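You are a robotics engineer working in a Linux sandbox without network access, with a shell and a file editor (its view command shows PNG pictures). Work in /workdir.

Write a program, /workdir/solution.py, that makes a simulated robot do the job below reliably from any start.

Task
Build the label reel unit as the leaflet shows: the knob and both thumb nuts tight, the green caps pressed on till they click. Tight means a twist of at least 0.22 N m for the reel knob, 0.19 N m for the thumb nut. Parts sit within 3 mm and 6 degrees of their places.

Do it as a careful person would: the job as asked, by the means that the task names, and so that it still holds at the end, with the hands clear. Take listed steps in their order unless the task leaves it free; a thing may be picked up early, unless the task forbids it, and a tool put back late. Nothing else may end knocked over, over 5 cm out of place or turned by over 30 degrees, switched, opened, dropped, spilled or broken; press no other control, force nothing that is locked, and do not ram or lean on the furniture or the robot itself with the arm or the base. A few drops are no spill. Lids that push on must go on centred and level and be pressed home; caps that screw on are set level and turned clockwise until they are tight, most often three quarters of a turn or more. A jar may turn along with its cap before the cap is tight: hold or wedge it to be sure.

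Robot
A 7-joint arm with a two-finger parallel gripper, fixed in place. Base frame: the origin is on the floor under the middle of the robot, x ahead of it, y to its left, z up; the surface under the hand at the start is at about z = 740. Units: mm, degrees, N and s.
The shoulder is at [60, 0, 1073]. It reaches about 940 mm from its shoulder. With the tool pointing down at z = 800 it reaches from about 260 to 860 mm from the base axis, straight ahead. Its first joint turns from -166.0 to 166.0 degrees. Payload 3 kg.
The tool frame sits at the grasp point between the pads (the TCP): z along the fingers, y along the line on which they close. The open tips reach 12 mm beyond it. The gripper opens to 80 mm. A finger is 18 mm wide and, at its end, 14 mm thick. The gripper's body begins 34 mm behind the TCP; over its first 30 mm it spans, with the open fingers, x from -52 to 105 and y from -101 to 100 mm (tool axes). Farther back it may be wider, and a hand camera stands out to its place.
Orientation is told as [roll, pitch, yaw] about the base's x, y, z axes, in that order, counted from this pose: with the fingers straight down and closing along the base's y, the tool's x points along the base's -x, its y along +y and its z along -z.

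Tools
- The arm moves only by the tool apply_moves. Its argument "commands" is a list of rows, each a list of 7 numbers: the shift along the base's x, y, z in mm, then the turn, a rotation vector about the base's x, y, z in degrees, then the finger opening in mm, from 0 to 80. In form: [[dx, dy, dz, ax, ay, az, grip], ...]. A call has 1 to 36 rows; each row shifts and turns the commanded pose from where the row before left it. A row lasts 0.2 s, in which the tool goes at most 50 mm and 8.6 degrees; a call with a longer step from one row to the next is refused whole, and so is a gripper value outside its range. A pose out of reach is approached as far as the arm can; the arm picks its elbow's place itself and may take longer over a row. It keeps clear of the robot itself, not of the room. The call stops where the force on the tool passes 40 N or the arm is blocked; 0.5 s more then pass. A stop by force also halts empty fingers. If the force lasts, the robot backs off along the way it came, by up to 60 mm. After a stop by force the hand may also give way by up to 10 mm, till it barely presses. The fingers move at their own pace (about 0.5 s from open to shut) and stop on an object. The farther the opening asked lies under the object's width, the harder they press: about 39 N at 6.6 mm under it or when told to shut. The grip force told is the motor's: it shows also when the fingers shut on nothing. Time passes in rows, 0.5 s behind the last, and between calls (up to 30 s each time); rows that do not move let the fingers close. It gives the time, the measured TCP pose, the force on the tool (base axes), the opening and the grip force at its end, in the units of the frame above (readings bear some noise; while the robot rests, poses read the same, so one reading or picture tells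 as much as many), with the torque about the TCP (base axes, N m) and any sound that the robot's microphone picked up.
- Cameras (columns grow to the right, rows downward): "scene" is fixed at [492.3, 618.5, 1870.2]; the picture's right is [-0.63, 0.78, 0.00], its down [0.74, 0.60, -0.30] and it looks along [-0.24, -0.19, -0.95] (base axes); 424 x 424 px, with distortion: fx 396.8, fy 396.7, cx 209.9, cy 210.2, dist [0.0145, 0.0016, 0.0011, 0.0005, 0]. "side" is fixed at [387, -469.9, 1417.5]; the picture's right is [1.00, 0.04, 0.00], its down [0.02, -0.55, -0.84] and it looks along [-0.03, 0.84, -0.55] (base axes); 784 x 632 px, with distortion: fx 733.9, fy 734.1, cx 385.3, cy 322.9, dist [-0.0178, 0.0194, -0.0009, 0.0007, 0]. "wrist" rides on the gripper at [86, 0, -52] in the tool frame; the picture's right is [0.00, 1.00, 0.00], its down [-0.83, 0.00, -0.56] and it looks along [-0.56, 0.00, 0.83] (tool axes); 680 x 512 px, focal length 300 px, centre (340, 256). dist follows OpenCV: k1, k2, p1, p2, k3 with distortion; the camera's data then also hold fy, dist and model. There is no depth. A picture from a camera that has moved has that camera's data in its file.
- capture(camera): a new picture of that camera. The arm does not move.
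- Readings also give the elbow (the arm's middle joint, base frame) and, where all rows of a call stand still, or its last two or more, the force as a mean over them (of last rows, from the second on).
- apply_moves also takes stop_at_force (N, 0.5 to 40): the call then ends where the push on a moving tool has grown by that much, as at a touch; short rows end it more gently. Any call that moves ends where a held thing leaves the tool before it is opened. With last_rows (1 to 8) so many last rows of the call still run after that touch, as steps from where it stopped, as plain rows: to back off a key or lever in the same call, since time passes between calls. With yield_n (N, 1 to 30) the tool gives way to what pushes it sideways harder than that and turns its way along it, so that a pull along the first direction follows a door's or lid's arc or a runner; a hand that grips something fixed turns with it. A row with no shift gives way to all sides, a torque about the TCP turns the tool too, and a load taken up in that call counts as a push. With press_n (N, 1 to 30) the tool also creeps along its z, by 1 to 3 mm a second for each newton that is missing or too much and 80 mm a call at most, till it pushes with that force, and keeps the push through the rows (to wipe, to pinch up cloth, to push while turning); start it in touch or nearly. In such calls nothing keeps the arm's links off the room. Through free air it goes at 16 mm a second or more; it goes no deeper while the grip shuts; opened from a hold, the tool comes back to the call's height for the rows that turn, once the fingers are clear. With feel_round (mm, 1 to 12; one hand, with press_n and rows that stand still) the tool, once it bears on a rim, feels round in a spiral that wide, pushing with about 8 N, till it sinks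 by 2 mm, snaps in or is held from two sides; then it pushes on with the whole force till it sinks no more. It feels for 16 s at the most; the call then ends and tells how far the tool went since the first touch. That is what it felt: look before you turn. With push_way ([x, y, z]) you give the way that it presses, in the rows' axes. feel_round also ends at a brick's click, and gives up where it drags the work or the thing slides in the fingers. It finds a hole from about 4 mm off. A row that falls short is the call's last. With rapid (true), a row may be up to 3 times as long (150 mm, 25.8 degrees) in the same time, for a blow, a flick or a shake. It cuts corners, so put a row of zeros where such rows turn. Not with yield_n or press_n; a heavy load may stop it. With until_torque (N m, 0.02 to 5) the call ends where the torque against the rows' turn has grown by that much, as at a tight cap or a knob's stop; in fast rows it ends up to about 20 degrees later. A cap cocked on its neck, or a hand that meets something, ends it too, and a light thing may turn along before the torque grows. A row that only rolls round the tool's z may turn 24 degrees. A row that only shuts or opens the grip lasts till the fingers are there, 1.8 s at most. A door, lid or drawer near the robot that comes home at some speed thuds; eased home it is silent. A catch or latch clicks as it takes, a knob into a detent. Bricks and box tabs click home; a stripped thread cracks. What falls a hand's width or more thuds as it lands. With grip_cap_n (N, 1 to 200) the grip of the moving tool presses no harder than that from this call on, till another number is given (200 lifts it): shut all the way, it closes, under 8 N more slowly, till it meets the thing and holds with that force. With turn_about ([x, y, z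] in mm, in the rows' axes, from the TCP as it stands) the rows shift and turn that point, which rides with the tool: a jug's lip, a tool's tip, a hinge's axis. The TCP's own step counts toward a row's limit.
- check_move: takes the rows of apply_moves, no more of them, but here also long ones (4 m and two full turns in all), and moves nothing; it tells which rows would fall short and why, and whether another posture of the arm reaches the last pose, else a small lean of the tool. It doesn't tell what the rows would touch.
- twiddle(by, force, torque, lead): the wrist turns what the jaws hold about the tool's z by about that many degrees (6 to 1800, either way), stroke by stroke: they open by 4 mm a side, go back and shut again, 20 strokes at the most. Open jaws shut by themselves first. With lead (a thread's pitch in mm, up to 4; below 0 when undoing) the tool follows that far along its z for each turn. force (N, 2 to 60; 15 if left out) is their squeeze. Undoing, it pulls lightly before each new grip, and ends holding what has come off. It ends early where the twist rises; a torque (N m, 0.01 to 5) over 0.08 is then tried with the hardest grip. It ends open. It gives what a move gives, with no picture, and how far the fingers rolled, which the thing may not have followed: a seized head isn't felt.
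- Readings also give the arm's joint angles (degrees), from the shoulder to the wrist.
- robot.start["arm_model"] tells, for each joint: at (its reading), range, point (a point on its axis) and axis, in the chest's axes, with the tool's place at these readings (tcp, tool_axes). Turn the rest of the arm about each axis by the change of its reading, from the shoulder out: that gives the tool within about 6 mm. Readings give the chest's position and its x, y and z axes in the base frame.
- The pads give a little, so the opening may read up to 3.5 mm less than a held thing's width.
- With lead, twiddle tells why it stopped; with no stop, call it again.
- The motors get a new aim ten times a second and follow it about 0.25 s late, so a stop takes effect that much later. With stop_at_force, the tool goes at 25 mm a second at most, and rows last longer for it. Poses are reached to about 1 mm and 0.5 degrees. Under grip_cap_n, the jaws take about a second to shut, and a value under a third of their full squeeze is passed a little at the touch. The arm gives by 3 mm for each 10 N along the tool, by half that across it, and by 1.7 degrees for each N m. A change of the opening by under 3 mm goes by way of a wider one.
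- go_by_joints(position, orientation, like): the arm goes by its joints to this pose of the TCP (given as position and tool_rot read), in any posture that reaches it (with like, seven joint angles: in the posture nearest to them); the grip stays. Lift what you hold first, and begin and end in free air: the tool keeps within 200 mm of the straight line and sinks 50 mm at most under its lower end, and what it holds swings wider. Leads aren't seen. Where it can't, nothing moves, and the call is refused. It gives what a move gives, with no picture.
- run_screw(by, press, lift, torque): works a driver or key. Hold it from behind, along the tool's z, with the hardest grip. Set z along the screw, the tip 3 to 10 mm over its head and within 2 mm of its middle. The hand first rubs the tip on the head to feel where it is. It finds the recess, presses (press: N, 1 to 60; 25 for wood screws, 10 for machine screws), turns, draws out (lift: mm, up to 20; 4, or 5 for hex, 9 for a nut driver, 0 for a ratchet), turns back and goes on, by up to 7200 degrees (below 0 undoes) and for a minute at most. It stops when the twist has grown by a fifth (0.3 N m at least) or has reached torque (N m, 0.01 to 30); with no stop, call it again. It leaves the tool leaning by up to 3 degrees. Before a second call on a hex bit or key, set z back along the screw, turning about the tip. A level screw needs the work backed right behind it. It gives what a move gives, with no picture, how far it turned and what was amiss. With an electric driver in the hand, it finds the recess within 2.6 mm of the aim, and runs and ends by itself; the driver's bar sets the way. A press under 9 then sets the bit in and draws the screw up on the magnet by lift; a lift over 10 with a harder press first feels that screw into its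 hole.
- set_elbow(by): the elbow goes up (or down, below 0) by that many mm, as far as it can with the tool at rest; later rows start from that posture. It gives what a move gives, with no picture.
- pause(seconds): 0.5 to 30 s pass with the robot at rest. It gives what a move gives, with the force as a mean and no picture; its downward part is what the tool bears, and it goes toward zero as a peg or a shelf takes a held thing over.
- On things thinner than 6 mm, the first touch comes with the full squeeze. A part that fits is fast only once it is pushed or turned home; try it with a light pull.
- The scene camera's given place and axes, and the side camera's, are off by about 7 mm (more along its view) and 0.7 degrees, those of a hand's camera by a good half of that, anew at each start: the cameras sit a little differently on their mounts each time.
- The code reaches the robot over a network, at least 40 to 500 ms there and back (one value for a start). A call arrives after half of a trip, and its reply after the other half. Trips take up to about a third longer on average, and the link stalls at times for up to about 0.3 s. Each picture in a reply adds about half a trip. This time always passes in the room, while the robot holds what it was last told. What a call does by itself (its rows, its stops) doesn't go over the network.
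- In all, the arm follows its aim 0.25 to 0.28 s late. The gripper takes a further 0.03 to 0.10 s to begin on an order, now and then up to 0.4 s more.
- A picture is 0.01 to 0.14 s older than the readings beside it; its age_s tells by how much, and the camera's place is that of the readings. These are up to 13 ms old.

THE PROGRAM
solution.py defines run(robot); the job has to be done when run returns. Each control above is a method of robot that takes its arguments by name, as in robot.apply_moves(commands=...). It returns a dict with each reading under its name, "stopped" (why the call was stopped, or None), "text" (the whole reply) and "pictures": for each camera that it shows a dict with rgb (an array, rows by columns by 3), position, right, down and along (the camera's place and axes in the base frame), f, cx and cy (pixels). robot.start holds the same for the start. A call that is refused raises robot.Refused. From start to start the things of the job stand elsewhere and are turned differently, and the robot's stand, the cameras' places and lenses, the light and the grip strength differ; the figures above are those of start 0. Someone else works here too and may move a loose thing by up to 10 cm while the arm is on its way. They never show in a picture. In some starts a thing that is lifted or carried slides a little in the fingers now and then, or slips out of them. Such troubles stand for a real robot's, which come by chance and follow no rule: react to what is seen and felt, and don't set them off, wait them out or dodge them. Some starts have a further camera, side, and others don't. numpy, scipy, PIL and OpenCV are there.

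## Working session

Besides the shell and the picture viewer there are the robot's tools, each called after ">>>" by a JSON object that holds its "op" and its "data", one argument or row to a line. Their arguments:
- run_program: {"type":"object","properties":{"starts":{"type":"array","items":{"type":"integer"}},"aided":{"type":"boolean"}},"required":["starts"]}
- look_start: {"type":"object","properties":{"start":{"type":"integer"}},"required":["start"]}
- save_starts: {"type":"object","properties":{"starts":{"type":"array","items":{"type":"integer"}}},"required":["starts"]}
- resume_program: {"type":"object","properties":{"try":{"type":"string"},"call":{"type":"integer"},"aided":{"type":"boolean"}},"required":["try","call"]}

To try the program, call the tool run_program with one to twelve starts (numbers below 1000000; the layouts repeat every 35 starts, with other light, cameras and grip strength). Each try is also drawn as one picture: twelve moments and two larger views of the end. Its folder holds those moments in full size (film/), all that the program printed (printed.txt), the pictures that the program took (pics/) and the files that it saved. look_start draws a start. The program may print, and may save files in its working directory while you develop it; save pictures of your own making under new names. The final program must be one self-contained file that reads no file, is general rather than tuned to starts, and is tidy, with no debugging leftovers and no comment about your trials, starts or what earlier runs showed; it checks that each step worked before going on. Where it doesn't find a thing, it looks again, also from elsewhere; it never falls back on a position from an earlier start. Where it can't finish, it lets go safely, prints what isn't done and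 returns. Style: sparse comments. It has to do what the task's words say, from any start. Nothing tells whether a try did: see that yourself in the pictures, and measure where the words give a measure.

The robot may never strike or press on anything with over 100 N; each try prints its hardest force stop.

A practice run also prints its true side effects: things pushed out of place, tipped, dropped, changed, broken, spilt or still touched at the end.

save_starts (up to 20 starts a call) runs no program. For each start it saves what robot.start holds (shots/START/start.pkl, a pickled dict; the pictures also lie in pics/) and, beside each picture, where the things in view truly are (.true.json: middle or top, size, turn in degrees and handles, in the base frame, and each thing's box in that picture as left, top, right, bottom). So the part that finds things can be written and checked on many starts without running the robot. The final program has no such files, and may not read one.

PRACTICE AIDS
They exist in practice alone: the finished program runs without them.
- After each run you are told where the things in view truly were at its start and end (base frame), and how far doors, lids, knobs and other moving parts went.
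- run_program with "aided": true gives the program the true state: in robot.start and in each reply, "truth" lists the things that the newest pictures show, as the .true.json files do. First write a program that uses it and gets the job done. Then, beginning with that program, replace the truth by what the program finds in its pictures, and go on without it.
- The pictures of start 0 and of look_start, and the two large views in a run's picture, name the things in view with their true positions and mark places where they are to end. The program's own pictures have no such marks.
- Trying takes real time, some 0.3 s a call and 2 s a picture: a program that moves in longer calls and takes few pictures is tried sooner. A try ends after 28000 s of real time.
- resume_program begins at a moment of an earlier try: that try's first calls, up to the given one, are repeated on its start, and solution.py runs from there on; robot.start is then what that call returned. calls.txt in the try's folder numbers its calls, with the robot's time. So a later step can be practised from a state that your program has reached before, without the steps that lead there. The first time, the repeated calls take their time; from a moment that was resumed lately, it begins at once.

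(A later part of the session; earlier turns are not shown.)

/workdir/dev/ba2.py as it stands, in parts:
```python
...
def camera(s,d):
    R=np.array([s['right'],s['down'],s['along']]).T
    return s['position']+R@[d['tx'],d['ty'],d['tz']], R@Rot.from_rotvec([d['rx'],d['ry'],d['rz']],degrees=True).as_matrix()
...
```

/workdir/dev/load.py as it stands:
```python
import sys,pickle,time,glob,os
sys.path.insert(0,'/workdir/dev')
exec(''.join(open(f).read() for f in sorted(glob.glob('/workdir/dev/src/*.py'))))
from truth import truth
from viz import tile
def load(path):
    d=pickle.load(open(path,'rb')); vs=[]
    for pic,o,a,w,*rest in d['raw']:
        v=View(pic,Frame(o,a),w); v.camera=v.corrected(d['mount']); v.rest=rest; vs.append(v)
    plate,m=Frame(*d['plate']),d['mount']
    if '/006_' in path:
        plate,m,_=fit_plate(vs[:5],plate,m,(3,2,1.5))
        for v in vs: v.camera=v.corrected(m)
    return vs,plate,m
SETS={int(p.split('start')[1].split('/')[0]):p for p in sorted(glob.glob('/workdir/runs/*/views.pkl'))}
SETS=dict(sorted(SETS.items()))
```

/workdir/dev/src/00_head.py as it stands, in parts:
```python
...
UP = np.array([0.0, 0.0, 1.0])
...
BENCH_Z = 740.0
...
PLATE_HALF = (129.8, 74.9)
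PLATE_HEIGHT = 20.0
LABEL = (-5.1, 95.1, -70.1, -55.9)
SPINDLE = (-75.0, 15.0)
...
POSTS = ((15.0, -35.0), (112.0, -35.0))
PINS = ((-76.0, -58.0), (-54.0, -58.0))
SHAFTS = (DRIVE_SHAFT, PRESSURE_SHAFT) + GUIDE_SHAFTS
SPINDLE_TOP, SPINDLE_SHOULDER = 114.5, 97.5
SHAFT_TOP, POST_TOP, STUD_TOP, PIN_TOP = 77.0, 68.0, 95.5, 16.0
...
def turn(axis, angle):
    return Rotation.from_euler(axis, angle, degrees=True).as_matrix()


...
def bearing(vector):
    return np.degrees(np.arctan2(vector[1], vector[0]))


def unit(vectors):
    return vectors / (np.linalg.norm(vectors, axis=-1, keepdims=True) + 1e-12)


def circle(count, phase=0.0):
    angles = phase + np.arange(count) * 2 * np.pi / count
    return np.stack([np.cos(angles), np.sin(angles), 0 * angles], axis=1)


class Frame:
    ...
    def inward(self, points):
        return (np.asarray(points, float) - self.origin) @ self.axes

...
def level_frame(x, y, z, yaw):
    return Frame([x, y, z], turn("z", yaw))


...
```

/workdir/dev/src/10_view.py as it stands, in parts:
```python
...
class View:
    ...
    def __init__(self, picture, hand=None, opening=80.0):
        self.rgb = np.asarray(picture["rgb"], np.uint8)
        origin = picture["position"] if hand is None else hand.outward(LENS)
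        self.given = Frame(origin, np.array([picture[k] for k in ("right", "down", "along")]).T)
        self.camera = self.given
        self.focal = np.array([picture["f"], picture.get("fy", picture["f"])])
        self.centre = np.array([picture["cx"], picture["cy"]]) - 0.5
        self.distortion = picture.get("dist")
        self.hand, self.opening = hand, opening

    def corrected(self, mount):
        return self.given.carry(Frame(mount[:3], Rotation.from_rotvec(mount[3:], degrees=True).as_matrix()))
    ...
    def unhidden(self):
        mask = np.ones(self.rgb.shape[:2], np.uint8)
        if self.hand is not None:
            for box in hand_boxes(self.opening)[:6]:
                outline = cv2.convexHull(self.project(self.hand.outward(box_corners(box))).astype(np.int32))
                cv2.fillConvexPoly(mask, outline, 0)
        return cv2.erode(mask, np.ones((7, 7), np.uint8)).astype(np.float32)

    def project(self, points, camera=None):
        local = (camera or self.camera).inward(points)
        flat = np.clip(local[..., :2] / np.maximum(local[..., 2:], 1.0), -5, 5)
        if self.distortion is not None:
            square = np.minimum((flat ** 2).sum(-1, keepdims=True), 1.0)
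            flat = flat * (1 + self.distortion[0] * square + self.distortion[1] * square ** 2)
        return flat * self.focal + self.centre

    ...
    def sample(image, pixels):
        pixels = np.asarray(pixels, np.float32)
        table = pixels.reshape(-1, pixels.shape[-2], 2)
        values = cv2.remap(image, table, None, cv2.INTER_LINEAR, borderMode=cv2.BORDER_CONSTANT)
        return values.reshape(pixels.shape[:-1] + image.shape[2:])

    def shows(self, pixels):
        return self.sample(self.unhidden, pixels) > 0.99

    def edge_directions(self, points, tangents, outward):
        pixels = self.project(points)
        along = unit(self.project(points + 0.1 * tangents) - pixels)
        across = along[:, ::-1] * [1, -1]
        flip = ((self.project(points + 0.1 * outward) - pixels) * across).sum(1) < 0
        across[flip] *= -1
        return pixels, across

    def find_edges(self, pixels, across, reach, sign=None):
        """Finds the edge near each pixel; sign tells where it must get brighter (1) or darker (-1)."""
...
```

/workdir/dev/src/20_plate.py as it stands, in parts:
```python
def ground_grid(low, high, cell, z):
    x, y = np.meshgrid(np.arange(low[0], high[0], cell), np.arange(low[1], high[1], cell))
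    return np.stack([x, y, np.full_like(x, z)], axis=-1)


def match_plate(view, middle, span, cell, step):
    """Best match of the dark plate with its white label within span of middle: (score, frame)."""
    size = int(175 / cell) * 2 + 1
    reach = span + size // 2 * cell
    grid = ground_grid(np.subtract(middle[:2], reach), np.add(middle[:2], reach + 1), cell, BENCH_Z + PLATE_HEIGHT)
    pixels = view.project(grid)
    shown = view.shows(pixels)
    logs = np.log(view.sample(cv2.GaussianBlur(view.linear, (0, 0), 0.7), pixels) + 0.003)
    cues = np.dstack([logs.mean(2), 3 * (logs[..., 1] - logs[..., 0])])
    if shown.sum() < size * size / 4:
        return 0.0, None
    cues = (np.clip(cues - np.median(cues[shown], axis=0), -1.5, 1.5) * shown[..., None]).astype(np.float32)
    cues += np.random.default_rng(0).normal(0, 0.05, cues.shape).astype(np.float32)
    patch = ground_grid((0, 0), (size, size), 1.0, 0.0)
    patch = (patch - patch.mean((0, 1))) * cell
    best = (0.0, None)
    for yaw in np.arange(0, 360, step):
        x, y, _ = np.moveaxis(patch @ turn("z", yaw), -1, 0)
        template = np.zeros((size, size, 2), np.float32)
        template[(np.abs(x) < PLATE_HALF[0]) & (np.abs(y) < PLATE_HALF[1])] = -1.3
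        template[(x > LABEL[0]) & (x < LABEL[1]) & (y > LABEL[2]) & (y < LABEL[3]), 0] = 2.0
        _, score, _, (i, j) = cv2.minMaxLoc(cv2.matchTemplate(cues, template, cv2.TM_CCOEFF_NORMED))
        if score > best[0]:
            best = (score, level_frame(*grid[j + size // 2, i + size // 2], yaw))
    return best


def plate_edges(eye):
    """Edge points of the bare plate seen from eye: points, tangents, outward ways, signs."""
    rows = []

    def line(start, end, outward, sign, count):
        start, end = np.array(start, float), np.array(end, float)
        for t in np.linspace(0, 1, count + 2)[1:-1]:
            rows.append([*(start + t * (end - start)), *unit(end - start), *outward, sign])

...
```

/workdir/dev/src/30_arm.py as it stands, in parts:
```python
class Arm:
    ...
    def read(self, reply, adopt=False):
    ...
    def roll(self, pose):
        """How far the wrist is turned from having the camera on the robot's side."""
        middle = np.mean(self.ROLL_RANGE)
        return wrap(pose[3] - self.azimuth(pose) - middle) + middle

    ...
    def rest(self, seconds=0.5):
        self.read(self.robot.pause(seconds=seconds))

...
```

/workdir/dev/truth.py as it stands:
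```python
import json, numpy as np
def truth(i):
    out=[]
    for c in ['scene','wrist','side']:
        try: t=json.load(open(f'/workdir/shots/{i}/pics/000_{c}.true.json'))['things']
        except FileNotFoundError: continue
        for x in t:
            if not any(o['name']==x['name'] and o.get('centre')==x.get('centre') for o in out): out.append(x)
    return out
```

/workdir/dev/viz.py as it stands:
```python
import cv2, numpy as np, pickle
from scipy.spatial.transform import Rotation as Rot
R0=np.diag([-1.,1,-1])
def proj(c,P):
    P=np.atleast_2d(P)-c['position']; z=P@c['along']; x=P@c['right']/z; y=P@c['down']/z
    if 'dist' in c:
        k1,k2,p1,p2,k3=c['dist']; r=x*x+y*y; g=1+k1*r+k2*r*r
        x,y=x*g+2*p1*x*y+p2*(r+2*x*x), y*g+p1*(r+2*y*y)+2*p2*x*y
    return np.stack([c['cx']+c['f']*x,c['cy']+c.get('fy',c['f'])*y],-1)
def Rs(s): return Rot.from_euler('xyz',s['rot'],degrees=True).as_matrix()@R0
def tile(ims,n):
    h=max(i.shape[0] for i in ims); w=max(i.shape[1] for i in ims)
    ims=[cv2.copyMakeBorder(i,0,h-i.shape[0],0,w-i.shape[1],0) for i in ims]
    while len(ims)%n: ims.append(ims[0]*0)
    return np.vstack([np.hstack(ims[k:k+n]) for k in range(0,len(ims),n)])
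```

View /workdir/dev/t.png

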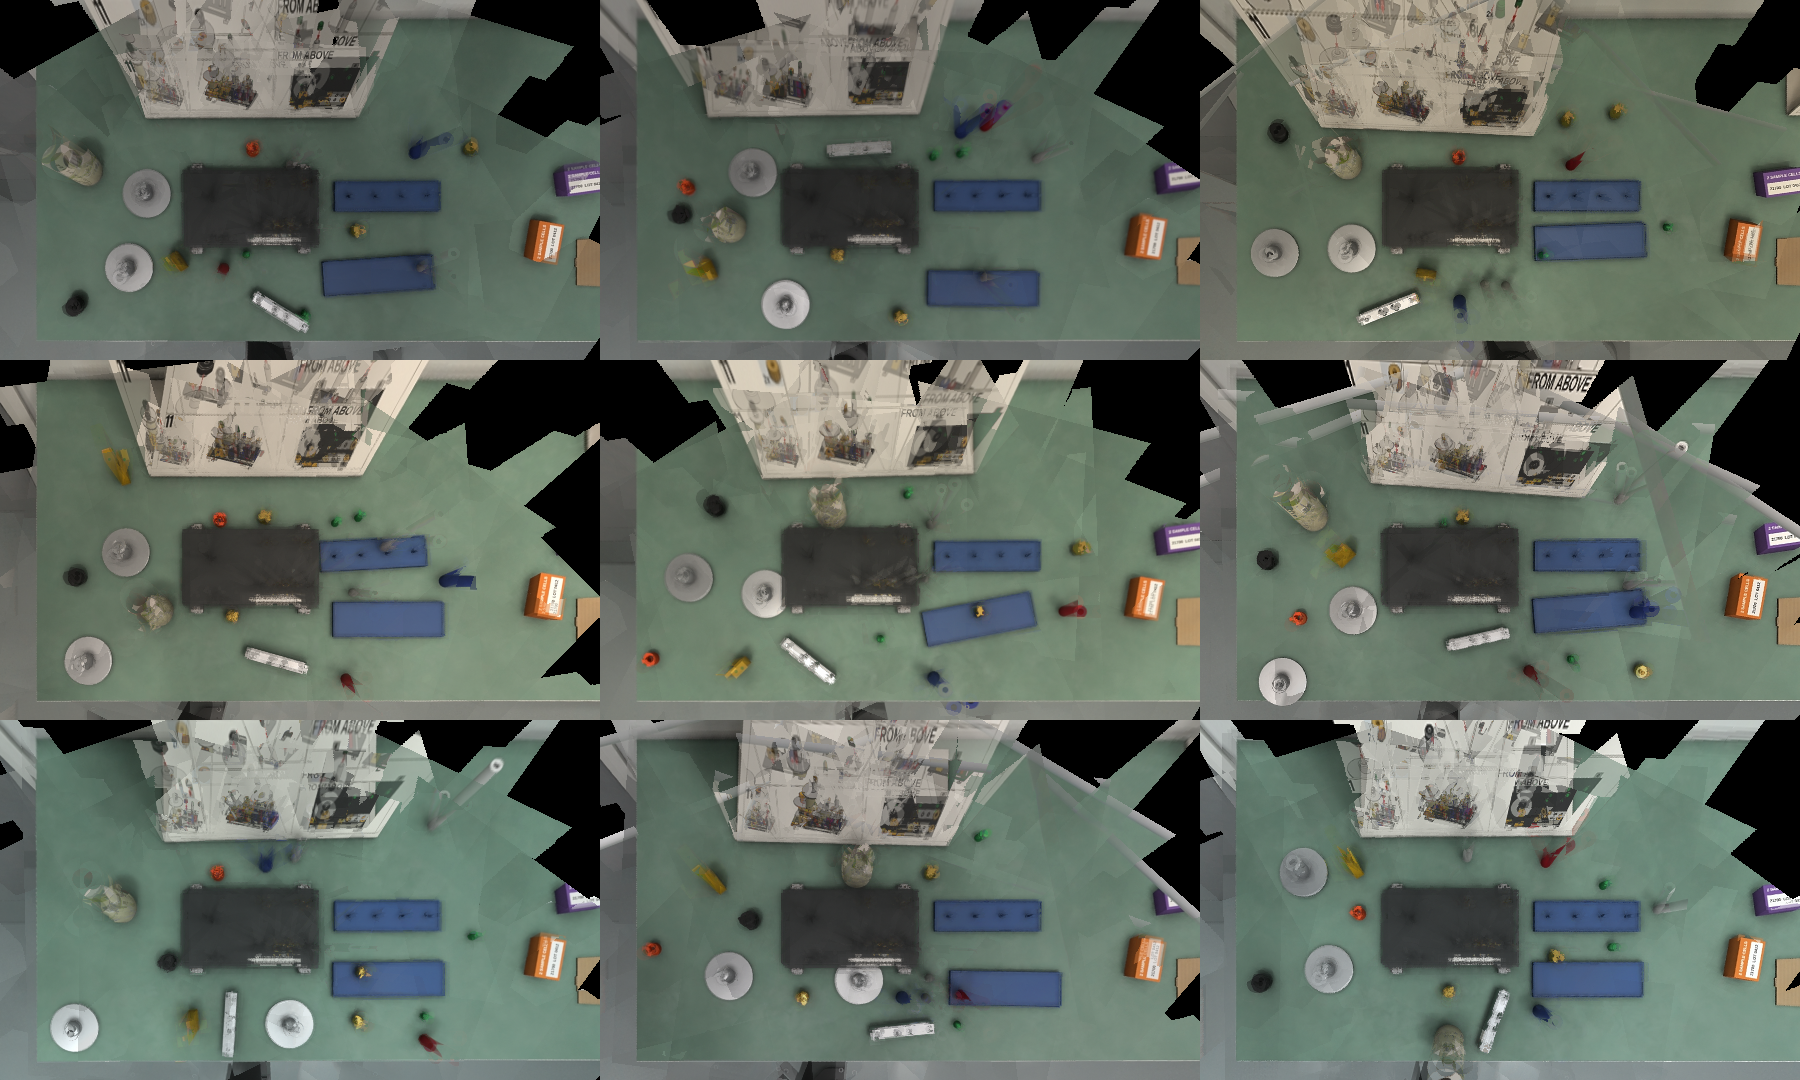

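```bash
cd /workdir
python3 - <<'E'
p='/workdir/dev/src/10_view.py'; s=open(p).read()
s=s.replace('''        if self.hand is not None:
            for box''','''        if self.hand is not None:
            mask[-22:] = 0
            for box''')
s=s.replace('''        self.hand, self.opening = hand, opening
''','''        self.hand, self.opening = hand, opening
        self.colours = {}
''')
s=s.replace('''    def project(self, points, camera=None):''','''    def classify(self, bench_colour):
        """Makes a soft map for each colour, judged against the bench's own colour and brightness."""
        logs = np.log(cv2.GaussianBlur(self.linear, (0, 0), 0.7) + 0.002) - bench_colour.astype(np.float32)
        red, blue, light = logs[..., 0] - logs[..., 1], logs[..., 2] - logs[..., 1], logs.mean(2)

        def within(values, low, high, soft):
            return np.clip(np.minimum(values - low, high - values) / soft + 0.5, 0, 1)

        bench = within(red, -0.22, 0.18, 0.1) * within(blue, -0.25, 0.25, 0.15)
        if (bench > 0.8).sum() > 5000:
            light = light - np.clip(np.median(light[bench > 0.8]), -0.6, 0.6)
        neutral = within(red, 0.18, 0.75, 0.1) * within(blue, -0.55, 0.4, 0.15)
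        olive = within(red, -0.1, 0.6, 0.1) * within(blue, -2.0, -0.35, 0.15)
        self.light = light
        self.colours = {
            "bench": bench,
            "tray": within(red, -0.5, 0.25, 0.1) * within(blue, 0.4, 1.1, 0.15),
            "grey": neutral * within(light, -1.0, 9, 0.4),
            "cream": np.maximum(neutral * within(light, -1.2, 9, 0.4), olive),
            "black": within(red, 0.1, 0.8, 0.15) * within(blue, -0.4, 0.45, 0.15) * within(light, -9, -1.35, 0.5),
            "yellow": within(red, 0.25, 1.5, 0.2) * within(blue, -9, -0.5, 0.25),
            "orange": within(red, 1.25, 9, 0.4) * within(blue, -9, 0.05, 0.3),
            "red": within(red, 1.25, 9, 0.4) * within(blue, -0.2, 1.2, 0.3),
            "blue": within(red, -0.7, 0.3, 0.15) * within(blue, 1.03, 9, 0.25),
            "green": within(red, -9, -0.5, 0.25) * within(blue, -9, -0.35, 0.25),
        }

    def project(self, points, camera=None):''')
s=s.replace('''        table = pixels.reshape(-1, pixels.shape[-2], 2)
        values = cv2.remap(image, table, None, cv2.INTER_LINEAR, borderMode=cv2.BORDER_CONSTANT)
        return values.reshape(pixels.shape[:-1] + image.shape[2:])
''','''        count = pixels.size // 2
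        table = np.zeros((count // 256 + 1, 256, 2), np.float32)
        table.reshape(-1, 2)[:count] = pixels.reshape(-1, 2)
        values = cv2.remap(image, table, None, cv2.INTER_LINEAR, borderMode=cv2.BORDER_CONSTANT)
        return values.reshape((-1,) + image.shape[2:])[:count].reshape(pixels.shape[:-1] + image.shape[2:])
''')
open(p,'w').write(s)

p='/workdir/dev/src/20_plate.py'; s=open(p).read()
a=s.index('def match_plate'); b=s.index('def plate_edges')
s=s[:a]+'''def best_match(cues, grid, paint, radius, yaws):
    """Slides the pattern paint(x, y) over cues laid out on grid: (score, frame) of its best place."""
    step = grid[0, 1] - grid[0, 0]
    half = int(radius / np.linalg.norm(step))
    patch = ground_grid((-half, -half), (half + 1, half + 1), 1.0, 0.0) * np.linalg.norm(step)
    cues = (cues + np.random.default_rng(0).normal(0, 0.05, cues.shape)).astype(np.float32)
    best = (0.0, None)
    for yaw in yaws:
        x, y, _ = np.moveaxis(patch @ turn("z", yaw), -1, 0)
        scores = cv2.matchTemplate(cues, paint(x, y).astype(np.float32), cv2.TM_CCOEFF_NORMED)
        _, score, _, (i, j) = cv2.minMaxLoc(scores)
        if score > best[0]:
            best = (score, level_frame(*grid[j + half, i + half], yaw + bearing(step)))
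    return best


def match_plate(view, middle, span, cell, step):
    """Best match of the dark plate with its white label within span of middle: (score, frame)."""
    def paint(x, y):
        dark = -1.3 * ((np.abs(x) < PLATE_HALF[0]) & (np.abs(y) < PLATE_HALF[1]))
        label = (x > LABEL[0]) & (x < LABEL[1]) & (y > LABEL[2]) & (y < LABEL[3])
        return np.dstack([np.where(label, 2.0, dark), dark])

    grid = ground_grid(np.subtract(middle[:2], span + 175), np.add(middle[:2], span + 175), cell, BENCH_Z + PLATE_HEIGHT)
    pixels = view.project(grid)
    shown = view.shows(pixels)
    if shown.sum() * cell ** 2 < 200 ** 2:
        return 0.0, None
    logs = np.log(view.sample(cv2.GaussianBlur(view.linear, (0, 0), 0.7), pixels) + 0.003)
    cues = np.dstack([logs.mean(2), 3 * (logs[..., 1] - logs[..., 0])])
    cues = np.clip(cues - np.median(cues[shown], axis=0), -1.5, 1.5) * shown[..., None]
    return best_match(cues, grid, paint, 175, np.arange(0, 360, step))


'''+s[b:]
open(p,'w').write(s)
E
cat > dev/src/40_parts.py <<'E'
class Prism:
    """A convex outline drawn out from height low to high, with its rims bevelled."""

    def __init__(self, outline, low, high, bevel=0.5):
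        self.outline, self.low, self.high, self.bevel = np.array(outline, float), low, high, bevel
        self.sides = np.roll(self.outline, -1, axis=0) - self.outline
        self.normals = unit(np.cross(self.sides, UP))

    def corners(self):
        return np.concatenate([self.outline + self.low * UP, self.outline + self.high * UP])

    def hides(self, points, eye):
        """Whether the prism lies between the points and the eye."""
        normals = np.concatenate([self.normals, [UP, -UP]])
        limits = np.concatenate([(self.normals * self.outline).sum(1), [self.high, -self.low]]) + 0.2
        rate = (eye - points) @ normals.T
        crossing = (limits - points @ normals.T) / np.where(np.abs(rate) < 1e-9, 1e-9, rate)
        return np.where(rate < 0, crossing, 0).max(1) < np.where(rate >= 0, crossing, 1).min(1)

    def silhouette(self, eye, spacing):
        """Points, tangents and outward ways along the outline that the eye sees."""
        facing = ((eye - self.outline) * self.normals).sum(1) > 0
        starts, spans, ways = [], [], []
        for height, way, seen in ((self.high, UP, eye[2] > self.high), (self.low, -UP, eye[2] < self.low)):
            rim = facing != seen
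            outward = self.normals[rim] + way
            starts.append(self.outline[rim] + height * UP - outward * self.bevel / 2)
            spans.append(self.sides[rim])
            ways.append(outward)
        upright = facing != np.roll(facing, 1)
        starts.append(self.outline[upright] + (self.low + self.bevel) * UP)
        spans.append(np.tile((self.high - self.low - 2 * self.bevel) * UP, (upright.sum(), 1)))
        ways.append((self.normals + np.roll(self.normals, 1, axis=0))[upright])
        starts, spans, ways = map(np.concatenate, (starts, spans, ways))
        counts = np.maximum(np.linalg.norm(spans, axis=1) // spacing, 1).astype(int)
        index = np.repeat(np.arange(len(counts)), counts)
        share = (np.arange(len(index)) - np.repeat(np.cumsum(counts) - counts, counts) + 0.5) / counts[index]
        return starts[index] + share[:, None] * spans[index], unit(spans[index]), unit(ways[index])


def cylinder(radius, low, high, bevel=0.5, middle=(0, 0)):
    return Prism(1.003 * radius * circle(32) + [*middle, 0], low, high, bevel)


def block(length, width, low, high, middle=(0, 0)):
    return Prism(np.array([(1, 1, 0), (-1, 1, 0), (-1, -1, 0), (1, -1, 0)]) * [length / 2, width / 2, 0] + [*middle, 0],
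                 low, high, 0.2)


class Kind:
    """A sort of part. Its frame lies in the middle of its underside; period is its symmetry about z, 0 if round."""

    def __init__(self, name, count, colour, solids, width, holes=(), period=0, two_way=False):
        self.name, self.count, self.colour, self.solids = name, count, colour, solids
        self.width, self.holes, self.period, self.two_way = width, holes, period, two_way
        self.corners = np.concatenate([solid.corners() for solid in solids])
        self.height = self.corners[:, 2].max()
        self.radius = np.linalg.norm(self.corners[:, :2], axis=1).max()
        self.middle = self.height / 2 * UP

    def resting(self, place, axes):
        """The frame of the part lying with these axes on the point place."""
        lift = -((self.corners - self.middle) @ axes[2]).min()
        return Frame(place + lift * UP - axes @ self.middle, axes)

    def silhouette(self, eye, spacing=2.0):
        pieces = []
        for solid in self.solids:
            points, tangents, ways = solid.silhouette(eye, spacing)
            keep = np.ones(len(points), bool)
            for other in self.solids:
                if other is not solid:
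                    keep &= ~other.hides(points, eye) & ~other.hides(points, 2 * points - eye)
            pieces.append((points[keep], tangents[keep], ways[keep]))
        return [np.concatenate(piece) for piece in zip(*pieces)]
E
python3 - <<'E'
p='/workdir/dev/src/40_parts.py'; s=open(p).read()
s=s.replace('''    def silhouette(self, eye, spacing=2.0):
        pieces = []
        for solid in self.solids:
            points, tangents, ways = solid.silhouette(eye, spacing)
            keep = np.ones(len(points), bool)
            for other in self.solids:
                if other is not solid:
                    keep &= ~other.hides(points, eye) & ~other.hides(points, 2 * points - eye)
            pieces.append((points[keep], tangents[keep], ways[keep]))
        return [np.concatenate(piece) for piece in zip(*pieces)]
''','''    def edges(self, eye, spacing, outer_only):
        """Points, tangents and outward ways of the part's outline, or also of the edges within it."""
        pieces = []
        for solid in self.solids:
            points, tangents, ways = solid.silhouette(eye, spacing)
            keep = np.ones(len(points), bool)
            for other in self.solids:
                if other is not solid:
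                    keep &= ~other.hides(points, eye)
                    if outer_only:
                        keep &= ~other.hides(points, 2 * points - eye)
            pieces.append((points[keep], tangents[keep], ways[keep]))
        if not outer_only and eye[2] > self.height + 10:
            for x, radius in self.holes:
                ways = circle(16)
                pieces.append((radius * ways + [x, 0, self.height], np.cross(UP, ways), ways))
        return [np.concatenate(piece) for piece in zip(*pieces)]

    def probes(self, eye, depth):
        """Points that the eye sees just inside the part's outline, just outside it, and well inside it."""
        points, tangents, ways = self.edges(eye, max(self.radius, self.height / 2) / 8, True)
        across = unit(np.cross(tangents, eye - points))
        across *= np.sign((across * ways).sum(1, keepdims=True))
        return points - depth * across, points + depth * across, 0.6 * points + 0.4 * self.middle


COLLAR = Kind("spacer collar", 1, "orange", [cylinder(13, 0, 14)], 26, [(0, 7)], two_way=True)
FLANGE = Kind("reel flange", 2, "grey", [cylinder(48, 0, 3), cylinder(13.5, 3, 22)], 27, [(0, 6.5)])
ROLL = Kind("label roll", 1, "cream", [cylinder(29.3, 0, 60)], 59, [(0, 16)], two_way=True)
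KNOB = Kind("reel knob", 1, "black", [cylinder(10, 0, 9.5), Prism(18 * circle(8, np.pi / 8), 9.5, 21, 1.5)], 34,
            period=45)
SENSOR = Kind("label sensor", 1, "yellow", [block(40, 18, 0, 46)], 18, period=360)
DRIVE = Kind("drive roller", 1, "blue", [cylinder(13, 0, 64)], 26, [(0, 4.7)], two_way=True)
PRESSURE = Kind("pressure roller", 1, "red", [cylinder(11, 0, 64)], 22, [(0, 4.7)], two_way=True)
GUIDE = Kind("guide roller", 2, "grey", [cylinder(9, 0, 64)], 18, [(0, 4.7)], two_way=True)
CAP = Kind("shaft cap", 2, "green", [cylinder(8, 0, 16, 1.0)], 16)
BAR = Kind("bearing bar", 1, "grey", [block(124, 22, 0, 14)], 22,
           [(-48.5, 4), (-12.75, 5), (12.75, 5), (48.5, 4)], period=180, two_way=True)
NUT = Kind("thumb nut", 2, "yellow", [cylinder(7, 0, 6), cylinder(13, 6, 17)], 26, [(0, 3.7)])
KINDS = (FLANGE, BAR, ROLL, SENSOR, DRIVE, PRESSURE, GUIDE, KNOB, COLLAR, NUT, CAP)


class Part:
    def __init__(self, kind, frame):
        self.kind, self.frame = kind, frame
        self.fitted = False

    @property
    def middle(self):
        return self.frame.outward(self.kind.middle)

    @property
    def upright(self):
        return self.frame.axes[2, 2] > np.cos(np.radians(25))


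def colour_match(kind, frame, views, shifts, depth, relief=None):
    """For each shift of the part: how well its colour fills its outline and ends there, and in how many views."""
    total, weight = np.zeros(len(shifts)), np.zeros(len(shifts))
    for view in views:
        eye = view.camera.origin
        probes = frame.outward(kind.probes(frame.inward(eye), depth))
        pixels = view.project(probes[:, None] + shifts[None, :, None])
        shown = view.shows(pixels).all(0)
        if relief is not None:
            shown &= ~relief.hides(probes[0], eye) & ~relief.hides(probes[1], eye)
        inside, outside, core = view.sample(view.colours[kind.colour], pixels)
        share = np.where(shown.mean(1) > 0.4, shown.mean(1), 0)
        total += share * ((0.6 * inside + 0.4 * core - outside) * shown).sum(1) / np.maximum(shown.sum(1), 1)
        weight += share
    return total / np.maximum(weight, 0.3), weight


def fit_edges(kind, frame, views, freedom, reaches, relief=None):
    """Fits the part to the edges. Each row of freedom is a shift and turn that costs as much as a small miss."""
    def moved(start, amounts):
        change = amounts @ freedom
        axes = Rotation.from_rotvec(change[3:], degrees=True).as_matrix() @ start.axes
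        return Frame(start.outward(kind.middle) + change[:3] - axes @ kind.middle, axes)

    start, amounts, share = frame, np.zeros(len(freedom)), 0.0
    for reach in reaches:
        sightings, expected = [], 0
        for view in views:
            points, tangents, ways = kind.edges(frame.inward(view.camera.origin), 2.0, False)
            pixels, across = view.edge_directions(frame.outward(points), tangents @ frame.axes.T, ways @ frame.axes.T)
            edges, found, visible = view.find_edges(pixels, across, reach)
            if relief is not None:
                visible &= ~relief.hides(frame.outward(points), view.camera.origin)
            found &= visible
            sightings.append((view, points[found], edges[found], across[found]))
            expected += visible.sum()

        def misses(trial):
            place = moved(start, trial)
            gaps = [((edges - view.project(place.outward(points))) * across).sum(1)
                    for view, points, edges, across in sightings]
            return np.concatenate(gaps + [0.3 * trial])

        fit = least_squares(misses, amounts, loss="soft_l1", f_scale=0.4, max_nfev=10)
        amounts, frame = fit.x, moved(start, fit.x)
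        share = (np.abs(fit.fun[:-len(amounts)]) < 1.0).sum() / max(expected, 15)
    return frame, share
''')
open(p,'w').write(s)
E
cat > dev/src/50_bench.py <<'E'
class Relief:
    """How high things stand over each spot of the bench, as a map in the plate's frame."""
    LOW, HIGH, CELL = np.array([-640.0, -420.0]), np.array([860.0, 560.0]), 2.0

    def __init__(self, plate, heights):
        self.plate, self.heights, self.widened = plate, heights, {}

    def copy(self):
        return Relief(self.plate, self.heights.copy())

    def cells(self, points):
        return (self.plate.inward(points)[..., :2] - self.LOW) / self.CELL

    def add(self, corners):
        outline = cv2.convexHull((self.cells(corners) * 16).astype(np.int32))
        mask = np.zeros(self.heights.shape, np.uint8)
        cv2.fillConvexPoly(mask, outline, 1, shift=4)
        np.maximum(self.heights, corners[:, 2].max(), out=self.heights, where=mask > 0)
        self.widened = {}

    def under(self, points, margin=0):
        """The greatest height within margin of each point."""
        if margin not in self.widened:
            size = 2 * int(margin / self.CELL) + 1
            self.widened[margin] = cv2.dilate(self.heights, cv2.getStructuringElement(cv2.MORPH_ELLIPSE, (size, size)))
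        i, j = np.moveaxis(np.rint(self.cells(points)).astype(int), -1, 0)
        return self.widened[margin][np.clip(j, 0, self.heights.shape[0] - 1), np.clip(i, 0, self.heights.shape[1] - 1)]

    def hides(self, points, eye):
        path = points[:, None] + np.arange(5.0, 200.0, 3.0)[:, None] * unit(eye - points)[:, None]
        return ((self.under(path) > path[..., 2] + 3) & (path[..., 2] < eye[2])).any(1)


class Bench:
    """What is known of the bench: the plate, what stands round it, and the parts."""
    AREA = ((-450.0, -280.0), (600.0, 380.0))
    TRAY_FLOOR, TRAY_RIM, PEG_TOP, CLUTTER = 5.0, 8.5, 21.0, 45.0

    def __init__(self, plate, views):
        self.plate, self.z, self.parts = plate, plate.origin[2] - PLATE_HEIGHT, []
        spots = plate.outward(ground_grid((-300, -230), (400, 100), 8.0, -PLATE_HEIGHT))
        samples = [view.sample(view.linear, pixels)[view.shows(pixels)]
                   for view, pixels in ((view, view.project(spots)) for view in views)]
        self.colour = np.median(np.log(np.concatenate(samples) + 0.002), axis=0)
        for view in views:
            view.classify(self.colour)
        self.grid = plate.outward(ground_grid(Relief.LOW, Relief.HIGH, Relief.CELL, -PLATE_HEIGHT))
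        self.fixed = Relief(plate, np.full(self.grid.shape[:2], self.z, np.float32))
        self.bare, self.seen = self.mosaic(views, "bench", 0.0)
        self.top = np.zeros(self.bare.shape, np.uint8)
        cv2.fillConvexPoly(self.top, cv2.convexHull(cv2.findNonZero(cv2.erode(
            (self.bare > 0.8).astype(np.uint8), np.ones((5, 5), np.uint8)))), 1)
        self.add_plate()
        self.leaflet = self.add_leaflet()
        self.add_trays(views)

    def mosaic(self, views, colour, height):
        """The most that any view shows of a colour at each spot, and how many views show the spot."""
        most, count = np.zeros(self.grid.shape[:2], np.float32), np.zeros(self.grid.shape[:2], int)
        for view in views:
            pixels = view.project(self.grid + height * UP)
            shown = view.shows(pixels)
            most = np.maximum(most, view.sample(view.colours[colour], pixels) * shown)
            count += shown
        return most, count

    def add_plate(self):
        solids = [block(2 * PLATE_HALF[0], 2 * PLATE_HALF[1], -8, 0), cylinder(6, 0, SPINDLE_TOP, middle=SPINDLE)]
        solids += [block(26, 20, -20, -4, (x, y)) for x in (-105, 105) for y in (-80, 80)]
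        solids += [cylinder(4, 0, SHAFT_TOP, middle=place) for place in SHAFTS]
        solids += [cylinder(6, 0, POST_TOP, middle=place) for place in POSTS]
        solids += [cylinder(3, 0, STUD_TOP, middle=place) for place in POSTS]
        solids += [cylinder(3, 0, PIN_TOP, middle=place) for place in PINS]
        for solid in solids:
            self.fixed.add(self.plate.outward(solid.corners()))

    def add_leaflet(self):
        def paint(x, y):
            inside = (np.abs(x) < 214) & (y > 0)
            return np.where(inside, -1.0 * (y < 24), 1.0 * ((np.abs(x) < 234) & (y > -16) & (y < 24)))

        score, foot = best_match(np.where(self.seen > 0, self.bare, 0.5), self.grid, paint, 245, np.arange(-30, 31, 1.5))
        if score < 0.15:
            return None
        for y in np.arange(0.0, 300.0, 4.0):
            self.fixed.add(foot.outward(block(436, 5, 0, min(y + 4, 156) * np.tan(np.radians(60)), (0, y + 1)).corners()))
        return foot

    def add_trays(self, views):
        blue, _ = self.mosaic(views, "tray", 6.0)
        blue *= 1 - self.mosaic(views, "bench", 6.0)[0]
        self.trays = []
        for length, width, pegs in ((220, 70, ()), (212, 62, (-78, -26, 26, 78))):
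            def paint(x, y):
                return 1.0 * ((np.abs(x) < length / 2) & (np.abs(y) < width / 2))

            score, tray = best_match(blue, self.grid, paint, 125, np.arange(-90, 90, 6))
            if score < 0.5:
                continue
            _, tray = best_match(blue, self.grid, paint, 125, tray.yaw - self.plate.yaw + np.arange(-4, 4.1, 1))
            self.trays.append(tray)
            blue[paint(*np.moveaxis(tray.inward(self.grid)[..., :2], -1, 0)) > 0] = 0
            solids = [block(length, width, 0, self.TRAY_FLOOR)]
            solids += [block(length, 4, 0, self.TRAY_RIM, (0, side * (width / 2 - 2))) for side in (-1, 1)]
            solids += [block(4, width, 0, self.TRAY_RIM, (side * (length / 2 - 2), 0)) for side in (-1, 1)]
            solids += [cylinder(4, 0, self.PEG_TOP, middle=(x, 0)) for x in pegs]
            for solid in solids:
                self.fixed.add(tray.outward(solid.corners()))

    def add_clutter(self):
        """Whatever else covers the bench counts as a low obstacle."""
        known = self.relief().under(self.grid, 14) > self.z + 1
        other = ((self.bare < 0.3) & (self.seen > 0) & (self.top > 0) & ~known).astype(np.uint8)
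        other = cv2.morphologyEx(other, cv2.MORPH_OPEN, np.ones((15, 15), np.uint8))
        self.fixed.heights[other > 0] = self.z + self.CLUTTER
        self.fixed.widened = {}

    def relief(self, without=None):
        relief = self.fixed.copy()
        for part in self.parts:
            if part is not without and part.frame is not None:
                for solid in part.kind.solids:
                    relief.add(part.frame.outward(solid.corners()))
        return relief

    def stances(self, kind, fallen):
        """The ways in which the part may rest."""
        def spun(axes, period, size):
            steps = int(np.ceil(np.radians(period) * size / 6))
            return [turn("z", yaw) @ axes for yaw in np.arange(steps) * period / steps]

        if not fallen:
            return spun(np.eye(3), min(kind.period, 180), kind.radius) if kind.period > 45 else [np.eye(3)]
        size = max(kind.radius, kind.height / 2)
        stances = [] if kind is FLANGE else spun(turn("x", 90), 180 if len(kind.solids) == 1 else 360, size)
        if kind is SENSOR:
            stances += spun(turn("y", 90), 180, size)
        return stances

    def settle(self, kind, frame, views, relief):
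        """Refines a rough place of a part: (how sure it is, frame)."""
        shifts = np.concatenate([ground_grid((-4.5, -4.5), (5, 5), 1.5, z).reshape(-1, 3) for z in (0.0, 4.0)])
        shifts = shifts if len(views) > 1 else shifts[shifts[:, 2] == 0]
        level = kind.period == 0 and abs(frame.axes[2, 2]) > 0.9
        turns = (0,) if level else (-15, 0, 15) if kind is KNOB else (-4, 0, 4)
        middle, trials = frame.outward(kind.middle), []
        for angle in turns:
            axes = turn("z", angle) @ frame.axes
            trial = Frame(middle - axes @ kind.middle, axes)
            scores, _ = colour_match(kind, trial, views, shifts, 1.5)
            trials.append((scores.max(), Frame(trial.origin + shifts[scores.argmax()], axes)))
        frame = max(trials, key=lambda trial: trial[0])[1]
        freedom = np.diag([3.0, 3.0, 2.0, 0.0, 0.0, 8.0])[[True, True, len(views) > 1, False, False, not level]]
        frame, share = fit_edges(kind, frame, views, freedom, (3.0, 2.0, 1.5), relief)
        score, weight = colour_match(kind, frame, views, np.zeros((1, 3)), 2.0, relief)
        return (score[0] + share) / 2 * min(1.0, weight[0] / 0.6) * (score[0] > 0.3), frame

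    def search(self, kind, views, fallen=False, near=None, without=None):
        """The likeliest place of a part of this kind that is not yet known: (how sure it is, frame)."""
        relief = self.relief(without)
        spots = self.plate.outward(ground_grid(*self.AREA, 3.0, -PLATE_HEIGHT).reshape(-1, 3))
        if near is not None:
            spots = spots[np.linalg.norm((spots - near[0])[:, :2], axis=1) < near[1]]
        i, j = np.rint(relief.cells(spots)).astype(int).T
        floor = relief.under(spots)
        free = (self.top[j, i] > 0) & (floor < self.z + (PLATE_HEIGHT + 1 if fallen else self.TRAY_RIM + 1))
        spots[:, 2] = np.where(floor < self.z + PLATE_HEIGHT - 1, np.minimum(floor, self.z + self.TRAY_FLOOR), floor)
        spots, stances = spots[free], self.stances(kind, fallen)
        if not stances:
            return 0.0, None
        lift = kind.resting(np.zeros(3), stances[0]).outward(kind.middle)
        votes, shown = [], []
        for view in views:
            pixels = view.project(spots + lift)
            shown.append(view.shows(pixels))
            votes.append(view.sample(cv2.blur(view.colours[kind.colour], (7, 7)), pixels) * shown[-1])
        likely = np.sum(votes, 0) > np.maximum(0.45 * np.sum(shown, 0), 0.3)
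        spots, shown = spots[likely], np.array(shown)[:, likely]
        _, tiles = np.unique(spots[:, :2] // 48, axis=0, return_inverse=True)
        rough = []
        for tile in np.unique(tiles):
            here = tiles.ravel() == tile
            middle = spots[here].mean(0)
            chosen = [view for view, sees in zip(views, shown) if sees[here].mean() > 0.5]
            chosen = sorted(chosen, key=lambda view: np.linalg.norm(view.camera.origin - middle))[:4]
            best = (0.2, None, None)
            for axes in stances if chosen else ():
                frame = kind.resting(middle, axes)
                scores, weights = colour_match(kind, frame, chosen, spots[here] - middle, 2.5)
                scores *= np.minimum(1.0, 0.7 + 0.15 * weights)
                if scores.max() > best[0]:
                    best = (scores.max(), Frame(frame.origin + spots[here][scores.argmax()] - middle, axes), chosen)
            if best[1] is not None:
                rough.append(best)
        rough.sort(key=lambda entry: -entry[0])
        found = [self.settle(kind, frame, chosen, relief) for _, frame, chosen in rough[:6]]
        return max(found, key=lambda entry: entry[0], default=(0.0, None))
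E
cat > dev/t_det.py <<'E'
exec(open('/workdir/dev/load.py').read())
np.set_printoptions(suppress=True,linewidth=200,precision=1)
def tr(i,kind): return [t for t in truth(i) if t['name'].endswith(kind.name)]
ims=[]
for i,p in SETS.items():
    if len(sys.argv)>1 and str(i) not in sys.argv[1:]: continue
    vs,plate,m=load(p); t0=time.time()
    b=Bench(plate,vs); out=[]; t1=time.time()
    for kind in KINDS:
        for n in range(kind.count):
            s,f=b.search(kind,vs)
            if f is None: out.append(kind.name[-4:]+' NONE'); continue
            part=Part(kind,f); b.parts.append(part)
            e=min((part.middle-t['centre']-[0,0,b.z-740] for t in tr(i,kind)),key=np.linalg.norm)
            out.append(f"{kind.name.split()[-1][:3]} {s:.2f}"+(f" ERR{e}" if np.linalg.norm(e)>3 else ''))
    t2=time.time()
    nxt=[round(float(b.search(k,vs)[0]),2) for k in KINDS]
    b.add_clutter()
    print(i,f'{t1-t0:.0f}s {t2-t1:.0f}s',' '.join(out),'| next',nxt)
    h=b.relief().heights; im=cv2.applyColorMap(np.clip(np.sqrt(h-b.z+.01)*20,0,255).astype(np.uint8),cv2.COLORMAP_TURBO)//2+(b.bare*120).astype(np.uint8)[...,None]
    ims.append(im[::-1][60:430,90:690])
cv2.imwrite('/workdir/dev/t.png',tile(ims[:9],3))
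E
python3 dev/t_det.py
```

```text
2 4s 31s fla 0.85 fla 0.83 bar 0.80 rol 0.84 sen 0.92 rol 0.87 rol 0.90 rol 0.88 rol 0.87 kno 0.69 col 0.95 nut 0.89 nut 0.83 cap 0.83 ERR[ 0.6 -0.7 -4.3] cap 0.62 | next [0.4, 0.61, 0.24, 0.41, 0.0, 0.0, 0.34, 0.0, 0.41, 0.29, 0.0]
4 4s 30s fla 0.74 fla 0.72 bar 0.75 rol 0.66 sen 0.81 rol 0.84 rol 0.94 rol 0.85 rol 0.88 kno 0.67 col 0.80 nut 0.83 nut 0.81 cap 0.93 cap 0.91 | next [0.44, 0.39, 0.23, 0.0, 0.73, 0.44, 0.88, 0.0, 0.54, 0.0, 0.91]
7 3s 24s fla 0.92 fla 0.90 bar 0.76 rol 0.89 sen 0.91 rol 0.73 rol 0.93 rol 0.84 rol 0.87 kno 0.77 col 0.92 nut 0.92 nut 0.89 cap 0.88 cap 0.87 | next [0.88, 0.48, 0.28, 0.38, 0.0, 0.51, 0.35, 0.0, 0.45, 0.41, 0.87]
9 3s 22s fla 0.88 fla 0.86 bar 0.78 rol 0.89 sen 0.95 rol 0.82 rol 0.94 rol 0.91 rol 0.87 kno 0.73 col 0.90 nut 0.91 nut 0.87 cap 0.96 cap 0.94 | next [0.6, 0.51, 0.0, 0.36, 0.18, 0.0, 0.0, 0.0, 0.49, 0.68, 0.93]
14 3s 25s fla 0.86 fla 0.84 bar 0.70 rol 0.86 sen 0.89 rol 0.73 rol 0.93 rol 0.79 rol 0.75 kno 0.64 ERR[-0.6 -3.5  2.4] col 0.91 nut 0.90 nut 0.87 cap 0.90 cap 0.89 ERR[-0.1 -0.2 -3.5] | next [0.83, 0.49, 0.0, 0.33, 0.0, 0.0, 0.4, 0.8, 0.41, 0.48, 0.87]
16 3s 25s fla 0.91 fla 0.78 bar 0.77 rol 0.93 sen 0.97 rol 0.94 rol 0.96 rol 0.91 rol 0.90 kno 0.76 col 0.92 nut 0.90 nut 0.80 cap 0.89 cap 0.87 | next [0.42, 0.66, 0.0, 0.38, 0.46, 0.47, 0.75, 0.0, 0.39, 0.0, 0.86]
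19 3s 24s fla 0.82 fla 0.77 bar 0.74 rol 0.75 sen 0.82 rol 0.84 rol 0.66 rol 0.73 rol 0.71 ERR[-3.4 -0.9  2.5] kno 0.65 col 0.91 nut 0.67 nut 0.66 cap 0.84 cap 0.74 | next [0.78, 0.56, 0.25, 0.0, 0.0, 0.69, 0.63, 0.0, 0.5, 0.0, 0.0]
25 3s 26s fla 0.90 fla 0.90 bar 0.80 rol 0.82 sen 0.88 rol 0.67 rol 0.97 rol 0.85 rol 0.85 kno 0.71 col 0.93 nut 0.90 nut 0.82 cap 0.96 cap 0.96 | next [0.44, 0.42, 0.29, 0.31, 0.0, 0.51, 0.45, 0.0, 0.49, 0.48, 0.96]
26 4s 26s fla 0.89 fla 0.88 bar 0.77 rol 0.69 sen 0.95 rol 0.77 rol 0.97 rol 0.88 rol 0.82 kno 0.71 col 0.93 nut 0.84 nut 0.80 cap 0.94 cap 0.93 | next [0.6, 0.39, 0.28, 0.38, 0.0, 0.0, 0.52, 0.0, 0.46, 0.0, 0.93]
27 3s 29s fla 0.86 fla 0.86 bar 0.80 rol 0.83 sen 0.86 rol 0.79 rol 0.93 rol 0.86 rol 0.85 kno 0.68 col 0.93 nut 0.87 nut 0.77 cap 0.90 cap 0.86 | next [0.49, 0.36, 0.29, 0.41, 0.0, 0.43, 0.75, 0.0, 0.41, 0.6, 0.85]
```

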